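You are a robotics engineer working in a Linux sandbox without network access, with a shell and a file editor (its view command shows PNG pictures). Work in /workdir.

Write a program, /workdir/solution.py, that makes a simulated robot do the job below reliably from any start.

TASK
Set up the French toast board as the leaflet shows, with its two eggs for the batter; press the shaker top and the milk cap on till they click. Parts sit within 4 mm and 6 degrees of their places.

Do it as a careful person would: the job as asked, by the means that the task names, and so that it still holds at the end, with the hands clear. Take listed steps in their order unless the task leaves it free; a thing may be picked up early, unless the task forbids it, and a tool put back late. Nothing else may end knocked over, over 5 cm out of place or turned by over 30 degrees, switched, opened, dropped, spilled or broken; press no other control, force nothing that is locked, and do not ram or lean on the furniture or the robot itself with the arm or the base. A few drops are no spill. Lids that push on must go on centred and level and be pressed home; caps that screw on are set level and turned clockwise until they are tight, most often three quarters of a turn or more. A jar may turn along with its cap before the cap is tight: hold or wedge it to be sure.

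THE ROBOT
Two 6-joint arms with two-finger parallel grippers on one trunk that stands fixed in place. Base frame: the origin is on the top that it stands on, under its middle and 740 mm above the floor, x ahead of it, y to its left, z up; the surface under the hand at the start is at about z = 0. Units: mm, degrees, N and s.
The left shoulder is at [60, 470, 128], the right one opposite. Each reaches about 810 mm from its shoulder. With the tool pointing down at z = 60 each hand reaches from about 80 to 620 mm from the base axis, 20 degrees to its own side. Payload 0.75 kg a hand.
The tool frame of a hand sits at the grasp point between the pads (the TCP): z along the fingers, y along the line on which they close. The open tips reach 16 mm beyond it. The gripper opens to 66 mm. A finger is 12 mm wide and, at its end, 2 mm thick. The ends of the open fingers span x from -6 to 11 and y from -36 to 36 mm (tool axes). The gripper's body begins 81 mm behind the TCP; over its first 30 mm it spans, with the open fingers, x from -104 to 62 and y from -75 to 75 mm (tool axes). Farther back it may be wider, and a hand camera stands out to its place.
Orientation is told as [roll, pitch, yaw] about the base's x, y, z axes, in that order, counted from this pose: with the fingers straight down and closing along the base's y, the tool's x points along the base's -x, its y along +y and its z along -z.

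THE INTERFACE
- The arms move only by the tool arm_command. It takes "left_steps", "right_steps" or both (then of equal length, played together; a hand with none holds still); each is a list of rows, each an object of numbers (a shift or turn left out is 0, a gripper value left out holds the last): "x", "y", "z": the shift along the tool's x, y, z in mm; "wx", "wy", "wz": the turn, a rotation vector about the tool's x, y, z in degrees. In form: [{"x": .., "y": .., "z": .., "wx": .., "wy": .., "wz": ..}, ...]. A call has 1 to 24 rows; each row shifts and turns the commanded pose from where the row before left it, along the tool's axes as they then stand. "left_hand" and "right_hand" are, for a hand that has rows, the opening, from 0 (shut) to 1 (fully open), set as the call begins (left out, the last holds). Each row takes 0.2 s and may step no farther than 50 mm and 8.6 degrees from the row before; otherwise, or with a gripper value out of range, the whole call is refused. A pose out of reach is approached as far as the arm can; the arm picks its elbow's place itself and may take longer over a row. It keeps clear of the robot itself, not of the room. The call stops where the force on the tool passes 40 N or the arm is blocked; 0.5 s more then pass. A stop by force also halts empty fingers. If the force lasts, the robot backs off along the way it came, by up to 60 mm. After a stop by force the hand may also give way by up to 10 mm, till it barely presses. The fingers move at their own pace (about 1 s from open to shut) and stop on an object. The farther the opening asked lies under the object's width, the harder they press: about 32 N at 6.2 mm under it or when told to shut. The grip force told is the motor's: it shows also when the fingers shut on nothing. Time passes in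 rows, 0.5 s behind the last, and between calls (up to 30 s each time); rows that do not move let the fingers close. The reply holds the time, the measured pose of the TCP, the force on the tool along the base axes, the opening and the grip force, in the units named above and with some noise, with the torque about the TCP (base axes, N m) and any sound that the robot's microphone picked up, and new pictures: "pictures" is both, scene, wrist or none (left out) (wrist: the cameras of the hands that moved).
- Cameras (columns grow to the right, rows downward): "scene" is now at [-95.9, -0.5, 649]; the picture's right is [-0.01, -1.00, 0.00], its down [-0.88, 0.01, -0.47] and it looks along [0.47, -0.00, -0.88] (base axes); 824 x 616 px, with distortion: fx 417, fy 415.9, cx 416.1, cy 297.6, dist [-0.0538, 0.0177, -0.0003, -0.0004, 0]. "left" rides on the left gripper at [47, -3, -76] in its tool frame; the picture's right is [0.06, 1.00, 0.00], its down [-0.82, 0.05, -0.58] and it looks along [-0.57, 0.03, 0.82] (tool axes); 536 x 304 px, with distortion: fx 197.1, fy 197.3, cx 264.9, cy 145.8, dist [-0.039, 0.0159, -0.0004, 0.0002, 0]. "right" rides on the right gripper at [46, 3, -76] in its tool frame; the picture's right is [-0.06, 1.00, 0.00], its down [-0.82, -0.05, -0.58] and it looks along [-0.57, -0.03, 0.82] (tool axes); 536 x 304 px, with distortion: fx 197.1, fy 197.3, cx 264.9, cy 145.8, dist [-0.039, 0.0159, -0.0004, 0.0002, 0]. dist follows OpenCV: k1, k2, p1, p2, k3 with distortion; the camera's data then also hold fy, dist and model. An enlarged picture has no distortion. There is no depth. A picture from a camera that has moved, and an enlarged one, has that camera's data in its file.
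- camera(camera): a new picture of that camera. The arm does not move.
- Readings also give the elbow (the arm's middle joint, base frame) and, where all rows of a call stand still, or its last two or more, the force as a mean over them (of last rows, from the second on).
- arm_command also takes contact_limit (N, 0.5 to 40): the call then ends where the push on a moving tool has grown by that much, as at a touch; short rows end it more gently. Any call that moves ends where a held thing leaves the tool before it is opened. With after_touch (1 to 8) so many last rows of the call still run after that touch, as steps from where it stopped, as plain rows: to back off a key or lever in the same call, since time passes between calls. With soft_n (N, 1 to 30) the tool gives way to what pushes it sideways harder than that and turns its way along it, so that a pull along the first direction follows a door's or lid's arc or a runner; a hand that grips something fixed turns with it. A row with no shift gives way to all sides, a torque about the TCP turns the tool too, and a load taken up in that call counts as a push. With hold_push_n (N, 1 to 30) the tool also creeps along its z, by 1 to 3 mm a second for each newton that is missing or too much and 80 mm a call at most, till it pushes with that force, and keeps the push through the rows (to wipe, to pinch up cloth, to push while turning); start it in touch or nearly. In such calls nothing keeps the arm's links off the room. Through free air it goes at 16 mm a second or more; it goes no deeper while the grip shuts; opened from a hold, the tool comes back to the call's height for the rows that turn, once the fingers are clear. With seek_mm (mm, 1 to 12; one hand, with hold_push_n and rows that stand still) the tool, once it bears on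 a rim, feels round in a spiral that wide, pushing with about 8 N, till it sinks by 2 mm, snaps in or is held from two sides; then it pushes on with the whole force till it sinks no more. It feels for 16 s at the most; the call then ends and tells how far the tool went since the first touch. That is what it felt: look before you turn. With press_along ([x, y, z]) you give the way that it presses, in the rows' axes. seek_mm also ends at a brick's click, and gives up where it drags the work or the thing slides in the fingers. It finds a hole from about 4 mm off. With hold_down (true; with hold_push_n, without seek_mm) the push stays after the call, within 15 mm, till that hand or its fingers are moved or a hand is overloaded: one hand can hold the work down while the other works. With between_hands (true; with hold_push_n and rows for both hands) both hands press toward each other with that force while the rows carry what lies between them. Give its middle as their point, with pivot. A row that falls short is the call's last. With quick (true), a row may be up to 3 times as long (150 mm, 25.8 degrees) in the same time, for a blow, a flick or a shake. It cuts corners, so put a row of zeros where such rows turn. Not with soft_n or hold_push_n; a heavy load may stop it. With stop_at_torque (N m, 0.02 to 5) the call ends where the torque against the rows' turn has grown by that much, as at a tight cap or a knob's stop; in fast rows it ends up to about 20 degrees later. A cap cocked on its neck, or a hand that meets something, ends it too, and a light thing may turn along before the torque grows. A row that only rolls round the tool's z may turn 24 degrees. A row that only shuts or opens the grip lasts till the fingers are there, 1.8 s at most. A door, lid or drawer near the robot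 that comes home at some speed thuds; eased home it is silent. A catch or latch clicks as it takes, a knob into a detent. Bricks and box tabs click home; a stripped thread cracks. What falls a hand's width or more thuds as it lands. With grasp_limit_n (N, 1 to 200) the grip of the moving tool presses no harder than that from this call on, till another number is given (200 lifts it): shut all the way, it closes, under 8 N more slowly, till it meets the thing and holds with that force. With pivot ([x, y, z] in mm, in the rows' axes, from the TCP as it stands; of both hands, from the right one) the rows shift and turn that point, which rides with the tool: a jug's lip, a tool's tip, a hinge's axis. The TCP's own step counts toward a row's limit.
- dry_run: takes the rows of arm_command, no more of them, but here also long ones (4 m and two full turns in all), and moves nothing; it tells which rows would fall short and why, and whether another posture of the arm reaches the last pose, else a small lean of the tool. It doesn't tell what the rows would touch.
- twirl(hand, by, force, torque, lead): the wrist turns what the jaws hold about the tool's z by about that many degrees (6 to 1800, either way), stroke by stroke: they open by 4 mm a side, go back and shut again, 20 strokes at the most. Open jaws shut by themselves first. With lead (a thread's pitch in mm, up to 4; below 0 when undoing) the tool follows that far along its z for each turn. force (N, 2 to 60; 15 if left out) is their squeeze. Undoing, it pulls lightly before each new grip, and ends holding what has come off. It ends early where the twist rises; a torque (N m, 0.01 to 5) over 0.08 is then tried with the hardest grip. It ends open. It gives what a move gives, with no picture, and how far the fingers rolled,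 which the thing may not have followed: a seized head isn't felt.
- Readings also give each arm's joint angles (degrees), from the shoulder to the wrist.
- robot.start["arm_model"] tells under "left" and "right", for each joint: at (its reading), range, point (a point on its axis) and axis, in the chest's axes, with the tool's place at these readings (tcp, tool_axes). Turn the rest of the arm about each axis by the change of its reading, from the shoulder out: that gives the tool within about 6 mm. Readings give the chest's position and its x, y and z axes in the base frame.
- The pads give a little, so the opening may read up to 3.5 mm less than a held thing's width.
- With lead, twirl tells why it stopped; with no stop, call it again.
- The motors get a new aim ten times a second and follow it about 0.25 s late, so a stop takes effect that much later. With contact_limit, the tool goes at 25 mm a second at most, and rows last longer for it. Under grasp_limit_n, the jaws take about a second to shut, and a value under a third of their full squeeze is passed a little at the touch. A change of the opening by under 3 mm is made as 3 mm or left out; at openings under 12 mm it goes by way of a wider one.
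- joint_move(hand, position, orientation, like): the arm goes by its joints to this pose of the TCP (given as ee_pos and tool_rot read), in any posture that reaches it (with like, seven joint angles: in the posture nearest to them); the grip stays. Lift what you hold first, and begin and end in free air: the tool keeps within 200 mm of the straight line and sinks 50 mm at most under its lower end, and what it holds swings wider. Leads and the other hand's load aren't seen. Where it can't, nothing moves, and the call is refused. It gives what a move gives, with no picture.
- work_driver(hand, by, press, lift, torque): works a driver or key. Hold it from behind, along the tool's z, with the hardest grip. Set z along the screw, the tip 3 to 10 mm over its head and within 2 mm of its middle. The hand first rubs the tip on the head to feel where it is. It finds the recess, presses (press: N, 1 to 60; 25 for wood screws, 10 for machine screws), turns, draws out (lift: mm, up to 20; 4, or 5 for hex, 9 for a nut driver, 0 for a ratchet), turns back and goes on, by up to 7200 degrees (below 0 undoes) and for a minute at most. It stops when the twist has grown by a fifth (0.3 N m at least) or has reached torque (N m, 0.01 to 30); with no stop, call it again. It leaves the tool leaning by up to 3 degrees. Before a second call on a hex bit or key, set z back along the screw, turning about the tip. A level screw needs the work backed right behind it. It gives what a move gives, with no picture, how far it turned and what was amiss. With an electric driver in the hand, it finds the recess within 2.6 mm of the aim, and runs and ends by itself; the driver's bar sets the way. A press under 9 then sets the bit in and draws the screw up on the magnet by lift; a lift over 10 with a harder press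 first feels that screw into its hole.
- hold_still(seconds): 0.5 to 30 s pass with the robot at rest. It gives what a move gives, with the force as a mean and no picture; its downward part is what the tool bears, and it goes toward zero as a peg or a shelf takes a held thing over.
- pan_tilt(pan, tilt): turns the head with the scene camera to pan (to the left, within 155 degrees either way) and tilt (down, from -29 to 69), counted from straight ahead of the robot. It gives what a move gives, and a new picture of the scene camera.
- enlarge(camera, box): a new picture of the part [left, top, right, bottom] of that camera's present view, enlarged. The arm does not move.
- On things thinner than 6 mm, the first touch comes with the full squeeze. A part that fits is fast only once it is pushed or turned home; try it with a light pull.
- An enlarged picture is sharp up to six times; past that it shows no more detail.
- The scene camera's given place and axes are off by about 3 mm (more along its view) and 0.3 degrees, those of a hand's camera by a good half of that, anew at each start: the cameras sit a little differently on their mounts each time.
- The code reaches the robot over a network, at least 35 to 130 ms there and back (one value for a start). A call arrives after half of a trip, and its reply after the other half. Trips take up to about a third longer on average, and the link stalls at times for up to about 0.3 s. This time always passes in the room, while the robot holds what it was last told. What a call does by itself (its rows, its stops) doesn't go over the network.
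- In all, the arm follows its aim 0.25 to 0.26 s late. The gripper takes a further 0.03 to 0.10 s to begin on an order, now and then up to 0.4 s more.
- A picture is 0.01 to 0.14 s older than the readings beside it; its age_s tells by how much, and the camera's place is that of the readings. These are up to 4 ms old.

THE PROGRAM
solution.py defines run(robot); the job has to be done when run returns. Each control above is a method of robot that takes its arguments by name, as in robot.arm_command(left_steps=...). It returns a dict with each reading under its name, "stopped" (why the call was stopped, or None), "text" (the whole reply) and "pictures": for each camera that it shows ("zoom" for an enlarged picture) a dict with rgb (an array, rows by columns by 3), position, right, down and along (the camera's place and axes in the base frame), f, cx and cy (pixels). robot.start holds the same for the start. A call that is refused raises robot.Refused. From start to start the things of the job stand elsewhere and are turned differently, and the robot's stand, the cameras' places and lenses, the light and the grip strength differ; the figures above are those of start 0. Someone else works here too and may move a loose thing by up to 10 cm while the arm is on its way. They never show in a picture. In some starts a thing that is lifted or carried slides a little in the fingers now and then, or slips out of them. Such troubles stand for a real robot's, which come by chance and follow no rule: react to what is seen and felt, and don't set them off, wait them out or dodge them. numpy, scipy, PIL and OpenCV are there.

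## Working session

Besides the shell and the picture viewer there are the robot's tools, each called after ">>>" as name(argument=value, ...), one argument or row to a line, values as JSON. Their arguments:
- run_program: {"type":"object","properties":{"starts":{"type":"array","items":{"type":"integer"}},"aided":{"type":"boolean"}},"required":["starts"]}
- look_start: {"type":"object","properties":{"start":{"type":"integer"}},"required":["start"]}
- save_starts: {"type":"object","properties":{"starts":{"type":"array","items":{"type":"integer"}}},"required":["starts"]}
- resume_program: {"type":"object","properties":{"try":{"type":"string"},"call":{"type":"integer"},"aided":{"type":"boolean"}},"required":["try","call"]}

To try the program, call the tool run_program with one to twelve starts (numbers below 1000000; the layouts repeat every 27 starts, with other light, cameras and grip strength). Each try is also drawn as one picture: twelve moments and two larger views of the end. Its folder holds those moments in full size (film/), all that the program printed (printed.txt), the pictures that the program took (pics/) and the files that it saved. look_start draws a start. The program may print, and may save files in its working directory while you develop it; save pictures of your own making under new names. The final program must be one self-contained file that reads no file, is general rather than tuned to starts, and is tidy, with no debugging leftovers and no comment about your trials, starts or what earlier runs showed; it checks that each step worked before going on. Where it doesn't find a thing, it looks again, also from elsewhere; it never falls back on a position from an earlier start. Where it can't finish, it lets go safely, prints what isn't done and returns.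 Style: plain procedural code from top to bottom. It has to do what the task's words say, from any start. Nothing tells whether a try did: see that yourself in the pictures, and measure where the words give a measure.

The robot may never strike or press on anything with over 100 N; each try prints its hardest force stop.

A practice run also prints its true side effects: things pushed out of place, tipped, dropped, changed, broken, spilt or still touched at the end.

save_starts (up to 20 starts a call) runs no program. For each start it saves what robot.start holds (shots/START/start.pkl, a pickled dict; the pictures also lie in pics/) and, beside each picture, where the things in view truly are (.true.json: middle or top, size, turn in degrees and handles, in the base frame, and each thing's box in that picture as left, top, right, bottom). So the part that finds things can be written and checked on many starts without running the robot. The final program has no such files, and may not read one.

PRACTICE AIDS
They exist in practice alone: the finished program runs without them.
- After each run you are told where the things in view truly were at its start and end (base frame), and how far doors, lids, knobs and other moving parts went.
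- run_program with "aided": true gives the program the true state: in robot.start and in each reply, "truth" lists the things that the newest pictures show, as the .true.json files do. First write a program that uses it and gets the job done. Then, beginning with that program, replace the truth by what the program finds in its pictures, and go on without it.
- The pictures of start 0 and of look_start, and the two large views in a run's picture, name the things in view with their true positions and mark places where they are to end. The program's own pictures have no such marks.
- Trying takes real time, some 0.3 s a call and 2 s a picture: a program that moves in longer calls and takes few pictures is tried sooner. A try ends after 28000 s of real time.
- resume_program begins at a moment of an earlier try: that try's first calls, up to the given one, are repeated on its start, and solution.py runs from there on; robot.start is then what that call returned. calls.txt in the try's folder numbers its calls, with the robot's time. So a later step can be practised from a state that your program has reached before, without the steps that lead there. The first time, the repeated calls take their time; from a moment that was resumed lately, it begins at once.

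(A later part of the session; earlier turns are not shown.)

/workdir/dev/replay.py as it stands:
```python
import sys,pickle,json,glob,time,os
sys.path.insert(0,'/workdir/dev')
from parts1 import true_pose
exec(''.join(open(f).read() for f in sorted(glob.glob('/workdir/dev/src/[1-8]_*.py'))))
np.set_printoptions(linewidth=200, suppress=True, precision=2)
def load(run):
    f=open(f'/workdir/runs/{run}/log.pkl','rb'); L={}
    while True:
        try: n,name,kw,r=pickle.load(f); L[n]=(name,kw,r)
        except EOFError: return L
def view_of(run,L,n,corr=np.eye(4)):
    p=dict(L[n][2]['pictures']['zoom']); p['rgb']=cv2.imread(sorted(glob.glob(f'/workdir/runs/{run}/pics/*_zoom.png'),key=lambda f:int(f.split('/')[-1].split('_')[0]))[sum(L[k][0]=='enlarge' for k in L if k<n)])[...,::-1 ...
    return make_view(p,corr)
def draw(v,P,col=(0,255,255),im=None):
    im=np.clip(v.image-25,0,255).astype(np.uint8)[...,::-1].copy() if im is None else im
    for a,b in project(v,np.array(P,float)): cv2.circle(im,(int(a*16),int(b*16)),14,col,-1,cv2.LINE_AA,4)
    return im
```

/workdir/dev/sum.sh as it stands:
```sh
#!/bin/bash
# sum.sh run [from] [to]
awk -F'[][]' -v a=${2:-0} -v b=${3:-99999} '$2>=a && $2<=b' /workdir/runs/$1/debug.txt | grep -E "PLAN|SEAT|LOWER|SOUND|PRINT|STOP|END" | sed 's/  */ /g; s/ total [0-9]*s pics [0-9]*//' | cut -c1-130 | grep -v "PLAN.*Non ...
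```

>>> run_program(
  starts=[128,151,122,115,139,131,77,74],
  aided=true,
)

```text
start 128: the program ran to its end; ended at 894 s after 754 calls; force stops 0; side effects: none; picture: runs/031_start128/film.png
truly, at the start (base frame, mm): station board middle [310.0, -93.0, 36.0], turned 0.0 degrees; dipping tub middle [473.0, 302.0, 42.0], turned -89.0 degrees; dipping tub middle [494.0, -431.0, 42.0], turned -98.0 degrees; white egg middle [360.0, 346.0, 32.0], turned -89.0 degrees; white egg middle [361.0, 256.0, 32.0], turned -89.0 degrees; small milk bottle middle [386.0, -347.0, 59.0], turned -98.0 degrees; square cinnamon shaker middle [376.0, -421.0, 44.0], turned -98.0 degrees; vanilla bottle middle [367.0, -488.0, 49.0], turned -98.0 degrees; beating fork middle [281.0, 300.0, 18.0], turned -179.0 degrees; milk bottle cap middle [173.0, -332.0, 6.0], turned 2.0 degrees; shaker top middle [79.0, -336.0, 8.0], turned 46.0 degrees; milk and spice tray middle [406.0, -419.0, 6.0], turned -98.0 degrees; french toast board leaflet middle [630.0, -60.0, 133.0], turned -90.0 degrees; egg tray middle [385.0, 301.0, 8.0], turned -89.0 degrees
truly, at the end (base frame, mm): station board middle [310.0, -93.0, 36.0], turned 0.0 degrees; dipping tub middle [406.0, -49.0, 54.0], turned -180.0 degrees; dipping tub middle [215.0, -48.0, 54.0], turned 1.0 degrees; white egg middle [145.0, -160.0, 44.0], turned -104.0 degrees; white egg middle [209.0, -161.0, 44.0], turned -104.0 degrees; small milk bottle middle [288.0, -161.0, 71.0], turned 0.0 degrees; square cinnamon shaker middle [364.0, -161.0, 56.0], turned -90.0 degrees; vanilla bottle middle [428.0, -161.0, 61.0], turned 0.0 degrees; beating fork middle [483.0, -162.0, 118.0], turned -178.0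 degrees; milk bottle cap middle [288.0, -161.0, 123.0], turned 31.0 degrees; shaker top middle [364.0, -161.0, 91.0], turned -43.0 degrees; yellow napkin middle [136.0, 699.0, 24.0], its own corners [[103.0, 729.0, 1.0], [124.0, 581.0, 5.0], [165.0, 725.0, 59.0], [144.0, 823.0, -11.0]], 22% lying open; milk and spice tray middle [406.0, -419.0, 6.0], turned -98.0 degrees; egg tray middle [385.0, 301.0, 8.0], turned -89.0 degrees
The board is set up.

start 151: the program ran to its end; ended at 813 s after 710 calls; force stops 0; side effects: none; picture: runs/031_start151/film.png
truly, at the start (base frame, mm): station board middle [284.0, 84.0, 36.0], turned -15.0 degrees; dipping tub middle [441.0, 453.0, 42.0], turned -99.0 degrees; dipping tub middle [453.0, -245.0, 42.0], turned -90.0 degrees; white egg middle [336.0, 515.0, 32.0], turned -99.0 degrees; white egg middle [322.0, 426.0, 32.0], turned -99.0 degrees; small milk bottle middle [335.0, -177.0, 59.0], turned -90.0 degrees; square cinnamon shaker middle [335.0, -251.0, 44.0], turned -90.0 degrees; vanilla bottle middle [335.0, -319.0, 49.0], turned -90.0 degrees; beating fork middle [251.0, 482.0, 18.0], turned 171.0 degrees; milk bottle cap middle [110.0, -278.0, 6.0], turned -152.0 degrees; shaker top middle [240.0, -171.0, 12.0], turned -165.0 degrees; milk and spice tray middle [365.0, -245.0, 6.0], turned -90.0 degrees; egg tray middle [354.0, 466.0, 8.0], turned -99.0 degrees; french toast board leaflet middle [636.0, 106.0, 133.0], turned -90.0 degrees
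truly, at the end (base frame, mm): station board middle [284.0, 84.0, 36.0], turned -15.0 degrees; dipping tub middle [205.0, 153.0, 54.0], turned 164.0 degrees; dipping tub middle [386.0, 103.0, 54.0], turned 166.0 degrees; white egg middle [107.0, 62.0, 44.0], turned 171.0 degrees; white egg middle [170.0, 46.0, 44.0], turned -160.0 degrees; small milk bottle middle [244.0, 25.0, 71.0], turned -16.0 degrees; square cinnamon shaker middle [318.0, 5.0, 56.0], turned -105.0 degrees; vanilla bottle middle [379.0, -13.0, 61.0], turned -17.0 degrees; beating fork middle [430.0, -28.0, 118.0], turned 165.0 degrees; milk bottle cap middle [244.0, 25.0, 123.0], turned 163.0 degrees; shaker top middle [318.0, 5.0, 91.0], turned -165.0 degrees; egg tray middle [354.0, 466.0, 8.0], turned -99.0 degrees; milk and spice tray middle [365.0, -245.0, 6.0], turned -90.0 degrees
The board is set up.

start 122: the program ran to its end; ended at 762 s after 674 calls; force stops 0; side effects: none; picture: runs/031_start122/film.png
truly, at the start (base frame, mm): station board middle [369.0, -15.0, 36.0], turned -92.0 degrees; dipping tub middle [454.0, 367.0, 42.0], turned -83.0 degrees; dipping tub middle [467.0, -361.0, 42.0], turned -87.0 degrees; white egg middle [336.0, 398.0, 32.0], turned -83.0 degrees; white egg middle [347.0, 309.0, 32.0], turned -83.0 degrees; small milk bottle middle [345.0, -300.0, 59.0], turned -87.0 degrees; square cinnamon shaker middle [350.0, -374.0, 44.0], turned -87.0 degrees; vanilla bottle middle [354.0, -442.0, 49.0], turned -87.0 degrees; beating fork middle [263.0, 344.0, 18.0], turned -173.0 degrees; milk bottle cap middle [87.0, -289.0, 6.0], turned -92.0 degrees; shaker top middle [284.0, -397.0, 12.0], turned 80.0 degrees; milk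 and spice tray middle [379.0, -366.0, 6.0], turned -87.0 degrees; french toast board leaflet middle [633.0, -22.0, 133.0], turned -90.0 degrees; egg tray middle [366.0, 357.0, 8.0], turned -83.0 degrees
truly, at the end (base frame, mm): station board middle [369.0, -15.0, 36.0], turned -92.0 degrees; dipping tub middle [418.0, 78.0, 54.0], turned -93.0 degrees; dipping tub middle [412.0, -111.0, 54.0], turned -92.0 degrees; white egg middle [305.0, 89.0, 44.0], turned -130.0 degrees; white egg middle [307.0, 153.0, 44.0], turned -96.0 degrees; small milk bottle middle [302.0, 9.0, 71.0], turned -91.0 degrees; square cinnamon shaker middle [300.0, -66.0, 56.0], turned -2.0 degrees; vanilla bottle middle [297.0, -130.0, 61.0], turned -92.0 degrees; beating fork middle [294.0, -185.0, 118.0], turned -92.0 degrees; milk bottle cap middle [302.0, 9.0, 123.0], turned 176.0 degrees; shaker top middle [300.0, -66.0, 91.0], turned 93.0 degrees; yellow napkin middle [136.0, 749.0, 24.0], its own corners [[103.0, 779.0, 1.0], [124.0, 631.0, 5.0], [165.0, 775.0, 59.0], [144.0, 873.0, -11.0]], 22% lying open; milk and spice tray middle [379.0, -366.0, 6.0], turned -87.0 degrees; egg tray middle [367.0, 357.0, 8.0], turned -83.0 degrees
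The board is set up.

start 115: the program ran to its end; ended at 803 s after 732 calls; force stops 0; side effects: none; picture: runs/031_start115/film.png
truly, at the start (base frame, mm): station board middle [282.0, 6.0, 36.0], turned -4.0 degrees; dipping tub middle [471.0, 355.0, 42.0], turned -87.0 degrees; dipping tub middle [459.0, -376.0, 42.0], turned -92.0 degrees; white egg middle [355.0, 394.0, 32.0], turned -87.0 degrees; white egg middle [360.0, 304.0, 32.0], turned -87.0 degrees; small milk bottle middle [343.0, -305.0, 59.0], turned -92.0 degrees; square cinnamon shaker middle [341.0, -379.0, 44.0], turned -92.0 degrees; vanilla bottle middle [339.0, -447.0, 49.0], turned -92.0 degrees; beating fork middle [279.0, 344.0, 18.0], turned -177.0 degrees; milk bottle cap middle [268.0, -346.0, 10.0], turned 164.0 degrees; shaker top middle [157.0, -293.0, 8.0], turned -158.0 degrees; milk and spice tray middle [371.0, -373.0, 6.0], turned -92.0 degrees; french toast board leaflet middle [628.0, -2.0, 133.0], turned -88.0 degrees; egg tray middle [383.0, 350.0, 8.0], turned -87.0 degrees
truly, at the end (base frame, mm): station board middle [282.0, 6.0, 36.0], turned -4.0 degrees; dipping tub middle [380.0, 44.0, 54.0], turned 177.0 degrees; dipping tub middle [190.0, 57.0, 54.0], turned -2.0 degrees; white egg middle [113.0, -52.0, 44.0], turned 178.0 degrees; white egg middle [179.0, -56.0, 44.0], turned -134.0 degrees; small milk bottle middle [256.0, -60.0, 71.0], turned -3.0 degrees; square cinnamon shaker middle [330.0, -66.0, 56.0], turned -93.0 degrees; vanilla bottle middle [395.0, -69.0, 61.0], turned -5.0 degrees; beating fork middle [449.0, -72.0, 118.0], turned 176.0 degrees; milk bottle cap middle [256.0, -60.0, 123.0], turned 176.0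 degrees; shaker top middle [330.0, -66.0, 91.0], turned -145.0 degrees; yellow napkin middle [136.0, 749.0, 24.0], its own corners [[103.0, 779.0, 1.0], [124.0, 631.0, 5.0], [165.0, 775.0, 59.0], [144.0, 873.0, -11.0]], 22% lying open; milk and spice tray middle [371.0, -373.0, 6.0], turned -92.0 degrees; egg tray middle [383.0, 350.0, 8.0], turned -87.0 degrees
The board is set up.

start 139: the program ran to its end; ended at 814 s after 726 calls; force stops 0; side effects: none; picture: runs/031_start139/film.png
truly, at the start (base frame, mm): station board middle [292.0, 91.0, 36.0], turned -9.0 degrees; dipping tub middle [456.0, 439.0, 42.0], turned -98.0 degrees; dipping tub middle [503.0, -273.0, 42.0], turned -96.0 degrees; white egg middle [350.0, 500.0, 32.0], turned -98.0 degrees; white egg middle [337.0, 411.0, 32.0], turned -98.0 degrees; small milk bottle middle [392.0, -194.0, 59.0], turned -96.0 degrees; square cinnamon shaker middle [385.0, -268.0, 44.0], turned -96.0 degrees; vanilla bottle middle [378.0, -335.0, 49.0], turned -96.0 degrees; beating fork middle [266.0, 467.0, 18.0], turned 172.0 degrees; milk bottle cap middle [142.0, -165.0, 6.0], turned -35.0 degrees; shaker top middle [113.0, -253.0, 8.0], turned -142.0 degrees; egg tray middle [369.0, 452.0, 8.0], turned -98.0 degrees; french toast board leaflet middle [630.0, 90.0, 133.0], turned -90.0 degrees; milk and spice tray middle [415.0, -265.0, 6.0], turned -96.0 degrees
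truly, at the end (base frame, mm): station board middle [293.0, 91.0, 36.0], turned -9.0 degrees; dipping tub middle [206.0, 150.0, 54.0], turned 173.0 degrees; dipping tub middle [394.0, 122.0, 54.0], turned -8.0 degrees; white egg middle [119.0, 49.0, 44.0], turned 163.0 degrees; white egg middle [183.0, 40.0, 44.0], turned -136.0 degrees; small milk bottle middle [260.0, 27.0, 71.0], turned -9.0 degrees; square cinnamon shaker middle [335.0, 16.0, 56.0], turned -99.0 degrees; vanilla bottle middle [399.0, 7.0, 61.0], turned -10.0 degrees; beating fork middle [453.0, -1.0, 118.0], turned 172.0 degrees; milk bottle cap middle [260.0, 27.0, 123.0], turned -57.0 degrees; shaker top middle [335.0, 16.0, 91.0], turned 148.0 degrees; egg tray middle [369.0, 452.0, 8.0], turned -98.0 degrees; milk and spice tray middle [415.0, -265.0, 6.0], turned -96.0 degrees
The board is set up.

start 131: the program ran to its end; ended at 778 s after 670 calls; force stops 0; side effects: none; picture: runs/031_start131/film.png
truly, at the start (base frame, mm): station board middle [354.0, -8.0, 36.0], turned -85.0 degrees; dipping tub middle [459.0, 348.0, 42.0], turned -101.0 degrees; dipping tub middle [471.0, -372.0, 42.0], turned -94.0 degrees; white egg middle [357.0, 415.0, 32.0], turned -101.0 degrees; white egg middle [339.0, 326.0, 32.0], turned -101.0 degrees; small milk bottle middle [358.0, -295.0, 59.0], turned -94.0 degrees; square cinnamon shaker middle [353.0, -369.0, 44.0], turned -94.0 degrees; vanilla bottle middle [348.0, -437.0, 49.0], turned -94.0 degrees; beating fork middle [271.0, 386.0, 18.0], turned 169.0 degrees; milk bottle cap middle [113.0, -291.0, 6.0], turned 130.0 degrees; shaker top middle [289.0, -379.0, 12.0], turned 68.0 degrees; milk and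 spice tray middle [383.0, -366.0, 6.0], turned -94.0 degrees; french toast board leaflet middle [630.0, -10.0, 133.0], turned -90.0 degrees; egg tray middle [373.0, 366.0, 8.0], turned -101.0 degrees
truly, at the end (base frame, mm): station board middle [354.0, -8.0, 36.0], turned -85.0 degrees; dipping tub middle [391.0, 90.0, 54.0], turned -86.0 degrees; dipping tub middle [408.0, -98.0, 54.0], turned -85.0 degrees; white egg middle [278.0, 86.0, 44.0], turned -142.0 degrees; white egg middle [272.0, 150.0, 44.0], turned -126.0 degrees; small milk bottle middle [284.0, 8.0, 71.0], turned -83.0 degrees; square cinnamon shaker middle [290.0, -69.0, 56.0], turned -85.0 degrees; vanilla bottle middle [297.0, -131.0, 61.0], turned -85.0 degrees; beating fork middle [301.0, -186.0, 118.0], turned -84.0 degrees; milk bottle cap middle [284.0, 8.0, 123.0], turned 60.0 degrees; shaker top middle [290.0, -69.0, 91.0], turned 88.0 degrees; milk and spice tray middle [383.0, -366.0, 6.0], turned -94.0 degrees; egg tray middle [373.0, 366.0, 8.0], turned -101.0 degrees
The board is set up.

start 77: the program ran to its end; ended at 905 s after 745 calls; force stops 0; side effects: none; picture: runs/031_start77/film.png
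truly, at the start (base frame, mm): station board middle [354.0, -8.0, 36.0], turned -85.0 degrees; dipping tub middle [459.0, 348.0, 42.0], turned -101.0 degrees; dipping tub middle [471.0, -373.0, 42.0], turned -94.0 degrees; white egg middle [357.0, 415.0, 32.0], turned -101.0 degrees; white egg middle [339.0, 326.0, 32.0], turned -101.0 degrees; small milk bottle middle [358.0, -296.0, 59.0], turned -94.0 degrees; square cinnamon shaker middle [353.0, -369.0, 44.0], turned -94.0 degrees; vanilla bottle middle [347.0, -437.0, 49.0], turned -94.0 degrees; beating fork middle [271.0, 386.0, 18.0], turned 169.0 degrees; milk bottle cap middle [113.0, -291.0, 6.0], turned 130.0 degrees; shaker top middle [289.0, -379.0, 12.0], turned 68.0 degrees; milk and spice tray middle [383.0, -366.0, 6.0], turned -94.0 degrees; french toast board leaflet middle [630.0, -10.0, 133.0], turned -90.0 degrees; egg tray middle [373.0, 366.0, 8.0], turned -101.0 degrees
truly, at the end (base frame, mm): station board middle [354.0, -8.0, 36.0], turned -85.0 degrees; dipping tub middle [391.0, 90.0, 54.0], turned -87.0 degrees; dipping tub middle [408.0, -98.0, 54.0], turned -84.0 degrees; white egg middle [277.0, 86.0, 44.0], turned -141.0 degrees; white egg middle [272.0, 150.0, 44.0], turned -126.0 degrees; small milk bottle middle [285.0, 7.0, 71.0], turned -84.0 degrees; square cinnamon shaker middle [291.0, -67.0, 56.0], turned -85.0 degrees; vanilla bottle middle [296.0, -132.0, 61.0], turned -85.0 degrees; beating fork middle [303.0, -186.0, 118.0], turned -85.0 degrees; milk bottle cap middle [285.0, 7.0, 123.0], turned 60.0 degrees; shaker top middle [291.0, -67.0, 91.0], turned 118.0 degrees; yellow napkin middle [136.0, 749.0, 24.0], its own corners [[103.0, 779.0, 1.0], [124.0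, 631.0, 5.0], [165.0, 775.0, 59.0], [144.0, 873.0, -11.0]], 22% lying open; milk and spice tray middle [383.0, -366.0, 6.0], turned -94.0 degrees; egg tray middle [373.0, 365.0, 8.0], turned -101.0 degrees
Setback: the right hand has lost its hold
Setback: the right hand has lost its hold
The board is set up.

start 74: the program ran to its end; ended at 1181 s after 841 calls; force stops 0; side effects: none; picture: runs/031_start74/film.png
truly, at the start (base frame, mm): station board middle [310.0, -93.0, 36.0], turned 0.0 degrees; dipping tub middle [473.0, 303.0, 42.0], turned -89.0 degrees; dipping tub middle [494.0, -431.0, 42.0], turned -98.0 degrees; white egg middle [359.0, 346.0, 32.0], turned -89.0 degrees; white egg middle [361.0, 256.0, 32.0], turned -89.0 degrees; small milk bottle middle [386.0, -347.0, 59.0], turned -98.0 degrees; square cinnamon shaker middle [376.0, -421.0, 44.0], turned -98.0 degrees; vanilla bottle middle [367.0, -488.0, 49.0], turned -98.0 degrees; beating fork middle [281.0, 300.0, 18.0], turned -179.0 degrees; milk bottle cap middle [173.0, -332.0, 6.0], turned 2.0 degrees; shaker top middle [79.0, -336.0, 8.0], turned 46.0 degrees; milk and spice tray middle [407.0, -419.0, 6.0], turned -98.0 degrees; french toast board leaflet middle [630.0, -60.0, 133.0], turned -90.0 degrees; egg tray middle [385.0, 301.0, 8.0], turned -89.0 degrees
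truly, at the end (base frame, mm): station board middle [310.0, -93.0, 36.0], turned 0.0 degrees; dipping tub middle [406.0, -49.0, 54.0], turned -180.0 degrees; dipping tub middle [216.0, -48.0, 54.0], turned 0.0 degrees; white egg middle [145.0, -163.0, 44.0], turned -104.0 degrees; white egg middle [210.0, -163.0, 44.0], turned -104.0 degrees; small milk bottle middle [288.0, -162.0, 71.0], turned 0.0 degrees; square cinnamon shaker middle [364.0, -161.0, 56.0], turned -90.0 degrees; vanilla bottle middle [427.0, -162.0, 61.0], turned 0.0 degrees; beating fork middle [481.0, -162.0, 118.0], turned -1.0 degrees; milk bottle cap middle [288.0, -162.0, 123.0], turned 30.0 degrees; shaker top middle [364.0, -161.0, 91.0], turned -72.0 degrees; yellow napkin middle [136.0, 699.0, 24.0], its own corners [[103.0, 729.0, 1.0], [124.0, 581.0, 5.0], [165.0, 725.0, 59.0], [144.0, 823.0, -11.0]], 22% lying open; milk and spice tray middle [407.0, -419.0, 6.0], turned -98.0 degrees; egg tray middle [385.0, 301.0, 8.0], turned -89.0 degrees
Setback: there is no way to bring the fork to its place
Setback: there is no way to bring the fork to its place
Setback: there is no way to bring the fork to its place
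Setback: there is no way to bring the fork to its place
Setback: there is no way to bring the fork to its place
The board is set up.
```

```bash
cd /workdir/dev; python final.py 031; n=$(grep -n "PLAN fork" ../runs/031_start74/debug.txt | head -1 | cut -d: -f1); tail -n +$n ../runs/031_start74/debug.txt | grep -E "PLAN|SEAT|LOWER|SOUND|PRINT|STOP|END|unreach|fit " | sed 's/  */ /g' | cut -c1-170 | uniq | head -70
```

```text
031_start115 calls 732 worst 1.9mm yaw 2 tilt 0 []
031_start122 calls 674 worst 1.8mm yaw 1 tilt 0 []
031_start128 calls 754 worst 1.4mm yaw 2 tilt 0 []
031_start131 calls 670 worst 1.6mm yaw 2 tilt 0 []
031_start139 calls 726 worst 2.2mm yaw 2 tilt 0 []
031_start151 calls 710 worst 3.2mm yaw 2 tilt 0 ['fork e3.2 y0 t0']
031_start74 calls 841 worst 2.0mm yaw 1 tilt 0 []
031_start77 calls 745 worst 1.8mm yaw 2 tilt 0 []
[566] PLAN fork None 0.9s total 967s pics 156
[568] PLAN fork left gap 36.6 tilt 16 q [ 39. 6. 125. -10. 65. -46.] -> [56. 32. 86. 12. 73. 51.] 2.3s total 969s pics 156
[570] PLAN fork left gap 36.6 tilt 16 q [ 38. 6. 126. -10. 65. 134.] -> [ 66. 17. 112. -10. 40. 27.] 2.2s total 972s pics 156
[572] PLAN fork left gap 36.6 tilt 16 q [ 39. 6. 125. -10. 65. -46.] -> [ 71. 22. 103. -19. 53. -98.] 2.1s total 975s pics 156
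[579] fit spot fork 1 share 0.84/0.87 n 164 d [ 2.6 1.4 0.6 -0.1 0. -0.4] [285.7 386.9 18.8] yaw 1.7 tilt 89.9 | e-t [ 6.2 -1.1 0.9] yaw -179.0 tilt 90 z 9.0
[583] fit spot fork 1 share 0.78/0.93 n 168 d [ 0.3 -1.1 0.2 -0.1 -0. 0. ] [286. 385.8 18.9] yaw 2.3 tilt 89.9 | e-t [ 6.6 -2.2 1.1] yaw -179.0 tilt 90 z 9.0
[586] fit spot fork 1 share 0.93/0.91 n 142 d [-0.1 -1.5 0. -0.1 -0. 0. ] [286. 384.3 18.8] yaw 3.5 tilt 89.7 | e-t [ 6.5 -3.6 1.2] yaw -179.0 tilt 90 z 9.0
[594] fit check_hold fork 2 share 0.69/0.67 n 207 d [ 0. -0.6 1.5 0.4 -0.3 -0.1] [305.9 79. 26.4] yaw -68.3 tilt 89.7 | e-t [ 3.9 -1.6 -1.1] yaw 103.0 tilt 89 z 19.0
[598] fit check_hold fork 2 share 0.79/0.94 n 197 d [0.6 0.3 0.6 0.3 0.1 0. ] [305.2 78.5 28.4] yaw -73.1 tilt 89.9 | e-t [ 4.2 -1.4 -0.4] yaw 99.0 tilt 90 z 21.0
[608] LOWER 0.1
[616] fit measure fork 2 share 0.79/0.95 n 498 d [-0. -1.9 -0.9 0.2 -0.5 -0.1] [305.1 77.8 6.8] yaw -179.1 tilt 90.6 | e-t [ 4.1 -1.3 -1. ] yaw 90.0 tilt 90 z -3.0
[619] SEAT fork [-181.5 239.9 -23.5 0.1 -90.6 0.1] False False
[619] PLAN fork None 1.0s total 1033s pics 168
[619] PLAN fork None 1.0s total 1058s pics 168
[621] PLAN fork left gap 36.6 tilt 1 q [60. 28. 92. -2. 62. 61.] -> [ 66. 24. 99. -1. 59. -114.] 16.8s total 1075s pics 168
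[623] PLAN fork left gap 36.6 tilt 16 q [ 67. 25. 99. -20. 53. 78.] -> [ 64. 22. 104. -9. 43. 25.] 2.5s total 1078s pics 168
[625] PLAN fork left gap 36.6 tilt 19 q [56. 33. 86. 15. 75. 50.] -> [55. 33. 86. 16. 76. 49.] 1.6s total 1081s pics 168
[632] fit spot fork 1 share 0.91/0.93 n 88 d [-0.1 0.3 0.1 0. -0. -0.2] [305. 77.9 6.9] yaw -179.2 tilt 90.6 | e-t [ 4. -0.9 -1. ] yaw 90.0 tilt 90 z -3.0
[636] fit spot fork 1 share 0.88/0.90 n 91 d [ 0.1 -0.1 0.1 0. -0. 0. ] [305.1 77.8 6.9] yaw -179.2 tilt 90.6 | e-t [ 4.1 -1.1 -0.9] yaw 90.0 tilt 90 z -3.0
[639] fit spot fork 1 share 0.71/0.74 n 107 d [ 0.9 0.4 -0.7 -0. -0. -0.1] [306. 78.2 6.3] yaw -179.3 tilt 90.6 | e-t [ 5. -0.6 -1.6] yaw 90.0 tilt 90 z -3.0
[652] LOWER -1.8
[660] fit measure fork 2 share 0.75/0.86 n 424 d [-0.5 -1. -0.6 0.2 -0.6 0.2] [304.7 79.6 5.4] yaw -162.6 tilt 90.5 | e-t [ 4.7 -1.5 -2.4] yaw 90.0 tilt 90 z -3.0
[663] SEAT fork [-181.8 241.7 -24.9 0.3 -90.5 -0. ] False False
[663] PLAN fork None 0.6s total 1125s pics 176
[663] PLAN fork None 0.9s total 1149s pics 176
[663] PRINT Setback: there is no way to bring the fork to its place
[667] fit recheck fork 1 share 0.19/0.31 n 256 d [ 2.4 -2. 0.8 0.8 0.1 -0.5] [ 488.6 -163.8 31.1] yaw -0.6 tilt 0.8 | e-t [ 276.8 -246. 112.1] yaw 90.0 tilt 90 z -3.0
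[668] fit recheck fork 1 share 0.09/0.13 n 245 d [ 0.4 1.2 -0. -1.9 0.5 11.6] [ 486.4 -162.7 30.3] yaw 56.5 tilt 2.0 | e-t [ 274.8 -240.7 111.3] yaw 90.0 tilt 90 z -3.0
[669] fit recheck fork 1 share 0.10/0.08 n 243 d [ 0.2 1.6 -0. -2.1 0.5 -8. ] [ 485.9 -162.4 30.3] yaw 81.9 tilt 2.1 | e-t [ 274.9 -240.2 111.2] yaw 90.0 tilt 90 z -3.0
[670] fit recheck fork 1 share 0.13/0.24 n 255 d [ 4. -1.5 1.1 0.4 0.2 0.1] [ 490.1 -163.6 31.4] yaw 135.0 tilt 0.4 | e-t [ 278.4 -245.2 112.4] yaw 90.0 tilt 90 z -3.0
[671] fit search fork 1 share 0.61/0.68 n 348 d [-0.1 -1.4 -0.5 -0. -0. -1.6] [300.9 78.8 13.5] yaw -84.2 tilt 90.0 | e-t [ 0.9 -2.5 6.5] yaw 90.0 tilt 90 z -3.0
[671] fit search fork 1 share 0.80/0.73 n 347 d [ 0.2 -0. -0.1 -0. 0. 0. ] [301.1 78.8 13.4] yaw -89.8 tilt 90.0 | e-t [ 1.1 -2.5 6.4] yaw 90.0 tilt 90 z -3.0
[672] fit search fork 1 share 0.78/0.97 n 347 d [-0.3 -0.7 -0.2 0. 0. -1.7] [303.7 79.4 7.1] yaw 173.7 tilt 90.0 | e-t [ 3.7 -1.8 0.1] yaw 90.0 tilt 90 z -3.0
[672] fit search fork 1 share 0.91/0.94 n 347 d [ 0.2 0. -0.1 -0. 0. 0. ] [303.9 79.4 7. ] yaw -89.7 tilt 90.0 | e-t [ 3.9 -1.8 0.1] yaw 90.0 tilt 90 z -3.0
[672] SEAT fork [-182.7 241.6 -23.3 14.3 -89.1 -13.9] False False
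[672] PLAN fork None 0.7s total 1231s pics 185
[672] PLAN fork None 1.1s total 1260s pics 185
[672] PRINT Setback: there is no way to bring the fork to its place
[676] fit recheck fork 1 share 0.17/0.23 n 256 d [ 2.2 -2.6 0.8 0.5 0.2 -0.3] [ 488.3 -164.6 31.1] yaw -0.4 tilt 0.6 | e-t [ 276.6 -246.4 112.1] yaw 90.0 tilt 90 z -3.0
[677] fit recheck fork 1 share 0.10/0.16 n 244 d [ 0.2 1.9 -0. -1.2 0.4 8.3] [ 486.2 -161.5 30.3] yaw 53.2 tilt 1.3 | e-t [ 274.6 -240.6 111.2] yaw 90.0 tilt 90 z -3.0
[678] fit recheck fork 1 share 0.15/0.16 n 244 d [ 0.1 1.5 -0. -2.2 0.5 -8. ] [ 485.9 -162.6 30.3] yaw 81.9 tilt 2.2 | e-t [ 274.8 -240.3 111.2] yaw 90.0 tilt 90 z -3.0
[679] fit recheck fork 1 share 0.20/0.20 n 253 d [ 1.7 -0.9 0.5 0.4 0.1 -0.2] [ 487.9 -163. 30.8] yaw 134.7 tilt 0.4 | e-t [ 276.1 -244.6 111.8] yaw 90.0 tilt 90 z -3.0
[680] fit search fork 1 share 0.61/0.67 n 348 d [-0.1 -1.4 -0.5 -0. -0. -1.6] [300.9 78.8 13.5] yaw -83.8 tilt 90.0 | e-t [ 0.9 -2.5 6.5] yaw 90.0 tilt 90 z -3.0
[680] fit search fork 1 share 0.78/0.70 n 347 d [ 0.2 -0. -0.1 -0. 0. 0. ] [301.1 78.8 13.4] yaw -89.8 tilt 90.0 | e-t [ 1.1 -2.5 6.4] yaw 90.0 tilt 90 z -3.0
[681] fit search fork 1 share 0.76/0.97 n 347 d [-0.3 -0.7 -0.2 0. 0. -1.7] [303.7 79.4 7.1] yaw 173.3 tilt 90.0 | e-t [ 3.7 -1.8 0.1] yaw 90.0 tilt 90 z -3.0
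[681] fit search fork 1 share 0.91/0.94 n 347 d [ 0.2 0. -0.1 -0. 0. 0. ] [303.9 79.4 7. ] yaw -89.7 tilt 90.0 | e-t [ 3.9 -1.8 0.1] yaw 90.0 tilt 90 z -3.0
[681] SEAT fork [-182.7 241.6 -23.3 14.3 -89.1 -13.9] False False
[681] PLAN fork None 0.7s total 1352s pics 194
[681] PLAN fork None 0.9s total 1380s pics 194
[681] PRINT Setback: there is no way to bring the fork to its place
[685] fit recheck fork 1 share 0.15/0.27 n 256 d [ 2.2 -1.9 0.7 0.8 0.1 -0. ] [ 488.3 -163.8 31. ] yaw -0.1 tilt 0.8 | e-t [ 276.5 -245.9 112. ] yaw 90.0 tilt 90 z -3.0
[686] fit recheck fork 1 share 0.06/0.08 n 244 d [-0.3 1.4 -0.2 -1.7 0.5 15.3] [ 485.7 -162.4 30.1] yaw 60.2 tilt 1.8 | e-t [ 274.1 -240.7 111.1] yaw 90.0 tilt 90 z -3.0
[687] fit recheck fork 1 share 0.17/0.19 n 244 d [ 0.6 1.7 0. -2. 0.5 -8.5] [ 486.3 -162.2 30.4] yaw 81.4 tilt 2.1 | e-t [ 275.3 -240.2 111.3] yaw 90.0 tilt 90 z -3.0
[688] fit recheck fork 1 share 0.19/0.36 n 254 d [ 4.1 -1.5 1.1 0.4 0.3 0.8] [ 490.1 -163.5 31.4] yaw 135.7 tilt 0.5 | e-t [ 278.6 -245.2 112.4] yaw 90.0 tilt 90 z -3.0
[688] fit recheck fork 1 share 0.15/0.27 n 255 d [-1.5 -0.4 -0.2 0.4 -0.4 -0.2] [ 489. -163.6 31.2] yaw -170.4 tilt 0.8 | e-t [ 276.8 -245.9 112.2] yaw 90.0 tilt 90 z -3.
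[689] fit search fork 1 share 0.62/0.67 n 348 d [-0.1 -1.4 -0.5 -0. -0. -1.6] [300.9 78.8 13.5] yaw -82.5 tilt 90.0 | e-t [ 0.9 -2.5 6.5] yaw 90.0 tilt 90 z -3.0
[689] fit search fork 1 share 0.78/0.71 n 347 d [ 0.2 -0. -0.1 -0. 0. 0. ] [301.1 78.8 13.4] yaw -89.8 tilt 90.0 | e-t [ 1.1 -2.5 6.4] yaw 90.0 tilt 90 z -3.0
[690] fit search fork 1 share 0.76/0.97 n 347 d [-0.3 -0.7 -0.2 0. 0. -1.7] [303.7 79.4 7.1] yaw 173.2 tilt 90.0 | e-t [ 3.7 -1.8 0.1] yaw 90.0 tilt 90 z -3.0
[690] fit search fork 1 share 0.91/0.97 n 347 d [ 0. 0. -0.1 0. 0. 0. ] [303.7 79.4 7. ] yaw -89.8 tilt 90.0 | e-t [ 3.8 -1.8 0.1] yaw 90.0 tilt 90 z -3.0
[690] SEAT fork [-182.8 241.5 -23.3 9.6 -89.6 -9.3] False False
[690] PLAN fork None 0.7s total 1472s pics 203
[690] PLAN fork None 0.9s total 1499s pics 203
[690] PRINT Setback: there is no way to bring the fork to its place
[694] fit recheck fork 1 share 0.16/0.32 n 256 d [ 2.1 -2. 0.7 0.7 0.1 -0.4] [ 488.3 -163.8 31. ] yaw -0.5 tilt 0.7 | e-t [ 276.4 -245.9 112. ] yaw 90.0 tilt 90 z -3.0
[695] fit recheck fork 1 share 0.07/0.12 n 245 d [ 0.5 1.7 0.1 -0.8 0.4 2.3] [ 486.4 -161.4 30.4] yaw 47.2 tilt 0.9 | e-t [ 275. -241.1 111.4] yaw 90.0 tilt 90 z -3.0
[696] fit recheck fork 1 share 0.09/0.07 n 242 d [-0.4 1.6 -0.2 -2.1 0.5 -7.3] [ 485.4 -162.5 30.2] yaw 82.6 tilt 2.2 | e-t [ 274.3 -240.3 111.1] yaw 90.0 tilt 90 z -3.0
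[697] fit recheck fork 1 share 0.08/0.09 n 256 d [ 6.7 -2.3 1.8 0.4 0.3 0.7] [ 492.7 -164.4 32.1] yaw 135.6 tilt 0.5 | e-t [ 281.2 -246. 113.1] yaw 90.0 tilt 90 z -3.0
[698] fit search fork 1 share 0.61/0.67 n 348 d [-0.1 -1.4 -0.5 -0. -0. -1.6] [300.9 78.8 13.5] yaw -85.0 tilt 90.0 | e-t [ 0.9 -2.5 6.5] yaw 90.0 tilt 90 z -3.0
[698] fit search fork 1 share 0.78/0.70 n 347 d [ 0.2 -0. -0.1 -0. 0. 0. ] [301.1 78.8 13.4] yaw -89.8 tilt 90.0 | e-t [ 1.1 -2.5 6.4] yaw 90.0 tilt 90 z -3.0
[699] fit search fork 1 share 0.78/1.00 n 347 d [-0.3 -0.7 -0.2 0. 0. -1.7] [303.7 79.4 7.1] yaw 173.0 tilt 90.0 | e-t [ 3.7 -1.8 0.1] yaw 90.0 tilt 90 z -3.0
```

```bash
cd /workdir; for r in runs/031*; do echo $r $(grep -h "SOUND" $r/debug.txt | sed 's/  */ /g; s/\[[0-9]*\] SOUND//' | cut -c1-70 | tr '\n' ';'); done; dev/sum.sh 031_start77 | grep -B3 -A3 PRINT | head -30
```

```text
runs/031_start115 snap F [-0.7, 0.4, 0.4] [-2.1, -4.7, 14.1]; snap F [0.3, 0.0, -0.7] [-0.1, -0.9, 14.6];
runs/031_start122 snap F [-0.9, 2.1, 13.7] [1.5, 0.4, 0.1]; snap F [-0.2, -0.1, -1.0] [0.1, -3.1, 24.2];
runs/031_start128 snap F [-0.1, -0.2, -0.5] [-1.2, 0.4, 15.3]; snap F [-0.5, 0.3, 0.3] [-1.7, -0.3, 24.5];
runs/031_start131 snap F [-3.2, 2.9, 17.9] [0.9, 0.6, 0.0]; snap F [-0.2, -0.1, -0.4] [-1.0, -1.0, 21.0];
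runs/031_start139 snap F [1.7, -1.8, 18.6] [1.0, 0.2, 0.8]; snap F [3.5, -2.5, 26.8] [0.6, -0.3, -0.3];
runs/031_start151 snap F [0.5, 1.4, 21.1] [1.5, 1.5, 0.5]; snap F [-0.7, -1.2, 17.3] [1.0, -0.2, 0.5];
runs/031_start74 snap F [0.5, -0.6, -0.3] [0.0, -1.9, 20.2]; snap F [-0.5, 0.0, 0.2] [-1.0, -1.7, 22.7];
runs/031_start77 snap F [-0.1, 1.5, 14.7] [0.5, 1.0, -0.1]; snap F [-0.6, 0.6, 0.4] [-1.3, -2.1, 28.3];
[258] SEAT egg [-0.2 -0.5 0.4 -0.5 0.1 44.7] True False
[260] PLAN milk right gap 57 tilt 12 q [ 26. -3. 117. 9. 58. -51.] -> [ 64. 28. 70. 2. 70. -19.] 3.8s
[274] STOPPED stopped in row 4 (right hand): the held thing left the tool; the commanded pose is now the measured one
[274] PRINT Setback: the right hand has lost its hold
[291] PLAN milk right gap 57 tilt 12 q [ 30. -5. 120. 1. 54. -12.] -> [66. 28. 70. -5. 70. 15.] 3.0s
[329] LOWER 0.3
[340] SEAT milk [ 1.1 -0.1 -0. -0.1 0.1 179.8] True False
--
[566] SEAT top [-0.1 -0.2 -0.4 -0.2 0. 45. ] True True
[568] PLAN vanilla right gap 44 tilt 0 q [ 7. -6. 125. -1. 61. -35.] -> [55. 15. 95. -1. 70. 4.] 2.7s
[587] STOPPED stopped in row 5 (right hand): the held thing left the tool; the commanded pose is now the measured one
[587] PRINT Setback: the right hand has lost its hold
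[604] PLAN vanilla right gap 44 tilt 0 q [ 8. -6. 125. -1. 61. -65.] -> [ 56. 15. 95. -1. 70. -26.] 2.7s
[638] LOWER -0.6
[648] SEAT vanilla [ 1.2 -0.9 -0.6 -0.2 0.1 179.9] True False
--
[713] PLAN fork right gap 32 tilt 0 q [50. 4. 91. -2. 85. 2.] -> [50. 3. 91. -1. 85. 43.] 0.9s
[735] LOWER -0.0
[745] SEAT fork [ 0.8 -0.8 0.4 -0.6 0.5 180. ] True False
[745] PRINT The board is set up.
[745] END 1213s pics 197
```

```bash
cd /workdir/dev; ./sum.sh 031_start74 700 | cut -c1-150; ./sum.sh 031_start128 540; ls ../runs/031_start74/state*; cat restore.py; awk -F'[][]' '$2>=590 && $2<=616' ../runs/031_start74/debug.txt | sed 's/  */ /g' | cut -c1-150
```

```text
[708] SEAT fork [-182.7 241.6 -23.3 12. -89.4 -11.6] False False
[710] PLAN fork right gap 36.6 tilt 52 q [ 88. 53. 61. -54. 74. 107.] -> [ 38. 14. 106. -13. 23. -162.] 2.0s
[766] LOWER 0.2
[778] SEAT fork [ -0.2 -0.3 1.2 1.7 -0.6 -165.2] False False
[780] PLAN fork right gap 32 tilt 31 q [ 25. 27. 62. 31. 85. -81.] -> [ 25. 22. 70. 30. 75. -69.] 0.7s
[799] LOWER 1.3
[810] SEAT fork [ -2.6 -0.5 0.7 -0.1 0.6 174.9] False False
[812] PLAN fork right gap 32 tilt 22 q [ 29. 24. 64. 18. 80. -57.] -> [ 29. 26. 62. 20. 82. -62.] 0.7s
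[831] LOWER 0.5
[841] SEAT fork [ -1.5 -1.6 0.5 -0.6 0.6 178.4] True False
[841] PRINT The board is set up.
[841] END 1873s pics 251
[554] LOWER 0.6
[564] SEAT vanilla [ -0.2 -0. 0.7 -0.6 -0.1 179.9] True False
[566] PLAN fork left gap 36.6 tilt 16 q [ 39. 6. 125. -10. 65. -45.] -> [56. 33. 85. 12. 73. 51.] 2.3s
[568] PLAN fork left gap 36.6 tilt 16 q [ 39. 6. 125. -10. 65. -45.] -> [ 55. 24. 100. 17. 57. 90.] 2.1s
[570] PLAN fork left gap 36.6 tilt 16 q [ 38. 6. 126. -10. 65. 134.] -> [ 66. 18. 111. -10. 40. 27.] 2.0s
[572] PLAN fork left gap 36.6 tilt 16 q [ 38. 6. 126. -10. 65. 134.] -> [ 71. 23. 102. -19. 53. 82.] 2.3s
[608] LOWER 1.2
[619] SEAT fork [-181.8 236.5 -22.9 0.4 -90. -0.9] False False
[621] PLAN fork right gap 36.6 tilt 1 q [ 73. 52. 47. 0. 80. -107.] -> [ 16. 32. 112. 117. 72. -149.] 15.3s
[672] LOWER 0.3
[685] SEAT fork [ 2. 0.2 0.5 0.5 -0.1 55.4] False False
[687] PLAN fork right gap 32 tilt 42 q [ 51. 29. 63. -41. 86. 87.] -> [ 22. 20. 77. 41. 70. -78.] 1.2s
[744] LOWER 1.4
[754] SEAT fork [ 1.8 -0.1 -1. 0.3 -0.5 179.4] True False
[754] PRINT The board is set up.
[754] END 1229s pics 196
../runs/031_start74/state111.pkl
../runs/031_start74/state160.pkl
../runs/031_start74/state208.pkl
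../runs/031_start74/state259.pkl
../runs/031_start74/state305.pkl
../runs/031_start74/state350.pkl
../runs/031_start74/state382.pkl
../runs/031_start74/state435.pkl
../runs/031_start74/state484.pkl
../runs/031_start74/state518.pkl
../runs/031_start74/state566.pkl
../runs/031_start74/state619.pkl
../runs/031_start74/state64.pkl
../runs/031_start74/state663.pkl
../runs/031_start74/state672.pkl
../runs/031_start74/state681.pkl
../runs/031_start74/state690.pkl
../runs/031_start74/state699.pkl
../runs/031_start74/state708.pkl
../runs/031_start74/state778.pkl
../runs/031_start74/state810.pkl
../runs/031_start74/state841.pkl
exec(open('/workdir/dev/replay.py').read())
def restore(run,n):
    st=pickle.load(open(f'/workdir/runs/{run}/state{n}.pkl','rb'))
    job=make_job(None); vars(job).update(st['job'])
    for a,b in zip(job.arms+job.things,st['items']): vars(a).update(b)
    return job
[591] go 27 part-goal [ 0.5 -0.8 19.7 -0.1 0.3 0.2] F [-0.8 3.9 0.4] gap 13.5
[593] cal left share 0.55 n 87 d [ 0.3 -1.7 2.2 -0.2 -0.2 -0. ] off [ 0. -0.3 -0.1 1.3 -1.4 -0.3]
[594] fit check_hold fork 2 share 0.69/0.67 n 207 d [ 0. -0.6 1.5 0.4 -0.3 -0.1] [305.9 79. 26.4] yaw -68.3 tilt 89.7 | e-t [ 3.9 -1.6 -1.1] yaw 103.0
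[595] go 2 part-goal [ 0.1 -1.5 20.5 0.4 -0. -0.7] F [ 1.6 -4.9 -0.2] gap 13.5
[597] cal left share 0.58 n 88 d [0. 0.2 0.1 0. 0. 0. ] off [ 0. -0.3 -0.1 1.3 -1.5 -0.3]
[598] fit check_hold fork 2 share 0.79/0.94 n 197 d [0.6 0.3 0.6 0.3 0.1 0. ] [305.2 78.5 28.4] yaw -73.1 tilt 89.9 | e-t [ 4.2 -1.4 -0.4] yaw 99.0 ti
[599] go 2 part-goal [-0.6 1.5 18.2 -0.1 0.1 0.3] F [ 0.5 -1.3 1.1] gap 13.5
[600] go 2 part-goal [-0. -0.6 16.8 -0.5 -0. -0. ] F [0.4 0.1 1. ] gap 13.5
[601] go 2 part-goal [-0.4 0.7 14.1 0. 0.1 0.1] F [-0.3 0.1 0.9] gap 13.5
[602] go 2 part-goal [-0.2 0.1 11.3 -0.1 0.1 0.2] F [-0.2 0.2 2. ] gap 13.5
[603] go 2 part-goal [ 0.2 -0. 8.1 0.1 -0. -0. ] F [ 0.1 -0.2 0.4] gap 13.5
[604] go 2 part-goal [ 0.2 0.1 6.1 0. -0.1 -0.1] F [ 0.6 -0.6 1.4] gap 13.5
[605] go 2 part-goal [0.6 1.3 3. 0.3 0.2 0.1] F [0.8 1.6 0. ] gap 13.5
[606] go 2 part-goal [ 0.6 -0.3 0.5 -0.1 -0. 0.3] F [ 1.2 -0.7 1.3] gap 13.5
[607] go 2 part-goal [ 0.5 -0.9 0.2 -0.3 -0. 0.2] F [0.2 0.2 7. ] gap 13.5
[608] go 1 part-goal [ 0.1 -0.2 0. -0.1 -0. 0.2] F [ 1. -3.5 0.2] gap 13.5
[608] LOWER 0.1
[609] fingers (36.6,) gap 36.5 force 0.2
[610] go 6 miss [ 0.3 0.4 -1.4 -0.1 -0. -0.1] z 61.9 F [ 0. -0.5 -2.2]
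[611] go 4 miss [-0.2 0.5 0.8 -0.1 -0. -0.1] z 84.1 F [-0.3 0. -3. ]
[613] cal left share 0.82 n 132 d [ 1. -0.2 -0.4 0. -0.1 0.1] off [ 0.1 -0.3 -0.1 1.3 -1.5 -0.4]
[616] fit measure fork 2 share 0.79/0.95 n 498 d [-0. -1.9 -0.9 0.2 -0.5 -0.1] [305.1 77.8 6.8] yaw -179.1 tilt 90.6 | e-t [ 4.1 -1.3 -1. ] yaw 90.0 t
```

```bash
cd /workdir/dev; cat replay.py | head -30; cat testplan.py | head -50
```

```text
import sys,pickle,json,glob,time,os
sys.path.insert(0,'/workdir/dev')
from parts1 import true_pose
exec(''.join(open(f).read() for f in sorted(glob.glob('/workdir/dev/src/[1-8]_*.py'))))
np.set_printoptions(linewidth=200, suppress=True, precision=2)
def load(run):
    f=open(f'/workdir/runs/{run}/log.pkl','rb'); L={}
    while True:
        try: n,name,kw,r=pickle.load(f); L[n]=(name,kw,r)
        except EOFError: return L
def view_of(run,L,n,corr=np.eye(4)):
    p=dict(L[n][2]['pictures']['zoom']); p['rgb']=cv2.imread(sorted(glob.glob(f'/workdir/runs/{run}/pics/*_zoom.png'),key=lambda f:int(f.split('/')[-1].split('_')[0]))[sum(L[k][0]=='enlarge' for k in L if k<n)])[...,::-1]
    return make_view(p,corr)
def draw(v,P,col=(0,255,255),im=None):
    im=np.clip(v.image-25,0,255).astype(np.uint8)[...,::-1].copy() if im is None else im
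    for a,b in project(v,np.array(P,float)): cv2.circle(im,(int(a*16),int(b*16)),14,col,-1,cv2.LINE_AA,4)
    return im
import sys,pickle,json,glob,time
sys.path.insert(0,'/workdir/dev')
from parts1 import true_pose
exec(''.join(open(f).read() for f in sorted(glob.glob('/workdir/dev/src/[1-7]_*.py'))))
np.set_printoptions(linewidth=200, suppress=True, precision=2)
NAMES={'station board':'board','egg tray':'tray','milk and spice tray':'tray','dipping tub':'tub','vanilla bottle':'vanilla','milk bottle cap':'cap','square cinnamon shaker':'shaker','small milk bottle':'milk','white egg':'egg','beating fork':'fork','shaker top':'top'}
def in_reach(*a): return True
def layout(s):
    tr=json.load(open(glob.glob(f'/workdir/shots/{s}/pics/*scene.true.json')[0])); tr=tr if isinstance(tr,list) else tr['things']
    job=Record(arms=[make_arm('left',1,[200,560,260]),make_arm('right',-1,[250,-480,300])])
    job.things=[Record(name=NAMES[t['name']],kind=KINDS[NAMES[t['name']]],pose=true_pose(t),failures=[],entry=14) for t in tr if t['name'] in NAMES]
    job.board=job.things[0]; job.parts=[]
    for a in job.arms: a.joints=joints_for(a,a.park); a.gap=66
    return job
def steps_of(job):
    B=job.things[0].pose; by=lambda n:[t for t in job.things if t.name==n]
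    steps=[]
    for n,ats in (('tub',OVALS),('egg',EGG_HOLES)):
        ps=[B@pose([*a,16]) for a in ats]; th=by(n)
        if sum(((t.pose-p)[:2,3]**2).sum()**.25 for t,p in zip(th,ps))>sum(((t.pose-p)[:2,3]**2).sum()**.25 for t,p in zip(th[::-1],ps)): th=th[::-1]
        steps+=list(zip(th,ps))
    for n,a,z in (('milk',MILK_HOLE,16),('cap',MILK_HOLE,117),('shaker',SQUARE_HOLE,16),('top',SQUARE_HOLE,83),('vanilla',VANILLA_HOLE,16),('fork',TUBE,30)): steps.append((by(n)[0],B@pose([*a,z])))
    return steps
if __name__=='__main__':
  for s in eval(sys.argv[1]):
    job=layout(s); t0=time.time(); line=[]
    for t,p in steps_of(job):
        for rep in range(3):
            pl=plan_move(job,t,t.pose,p)
            if pl is None:
                pl=plan_relay(job,t,p)
                if pl is None: line.append(t.name[:4]+':NONE'); break
                line.append(f'RELAY{pl.goal[:2,3].round()}{pl.arm.name[0]}'); t.pose=pl.goal; continue
            line.append(f"{t.name[:4]}:{pl.arm.name[0]}{tilt(-(t.pose@pl.grip)[:3,2]):.0f}"+(f"/{tilt(-(pl.goal@pl.grip)[:3,2]):.0f}" if t.name=='fork' else '')+('!' if pl.gap<pl.width+20 else '')+f"^{max(apply(T@inverse(pl.grip),t.kind.form.points)[:,2].min() for T in pl.across):.0f}"); t.pose=pl.goal
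            if not t.kind.period or round(heading(inverse(p)@pl.goal))%t.kind.period==0: break
        t.pose=p
    print(s,round(heading(job.board.pose)),*line,round(time.time()-t0),flush=True)
```

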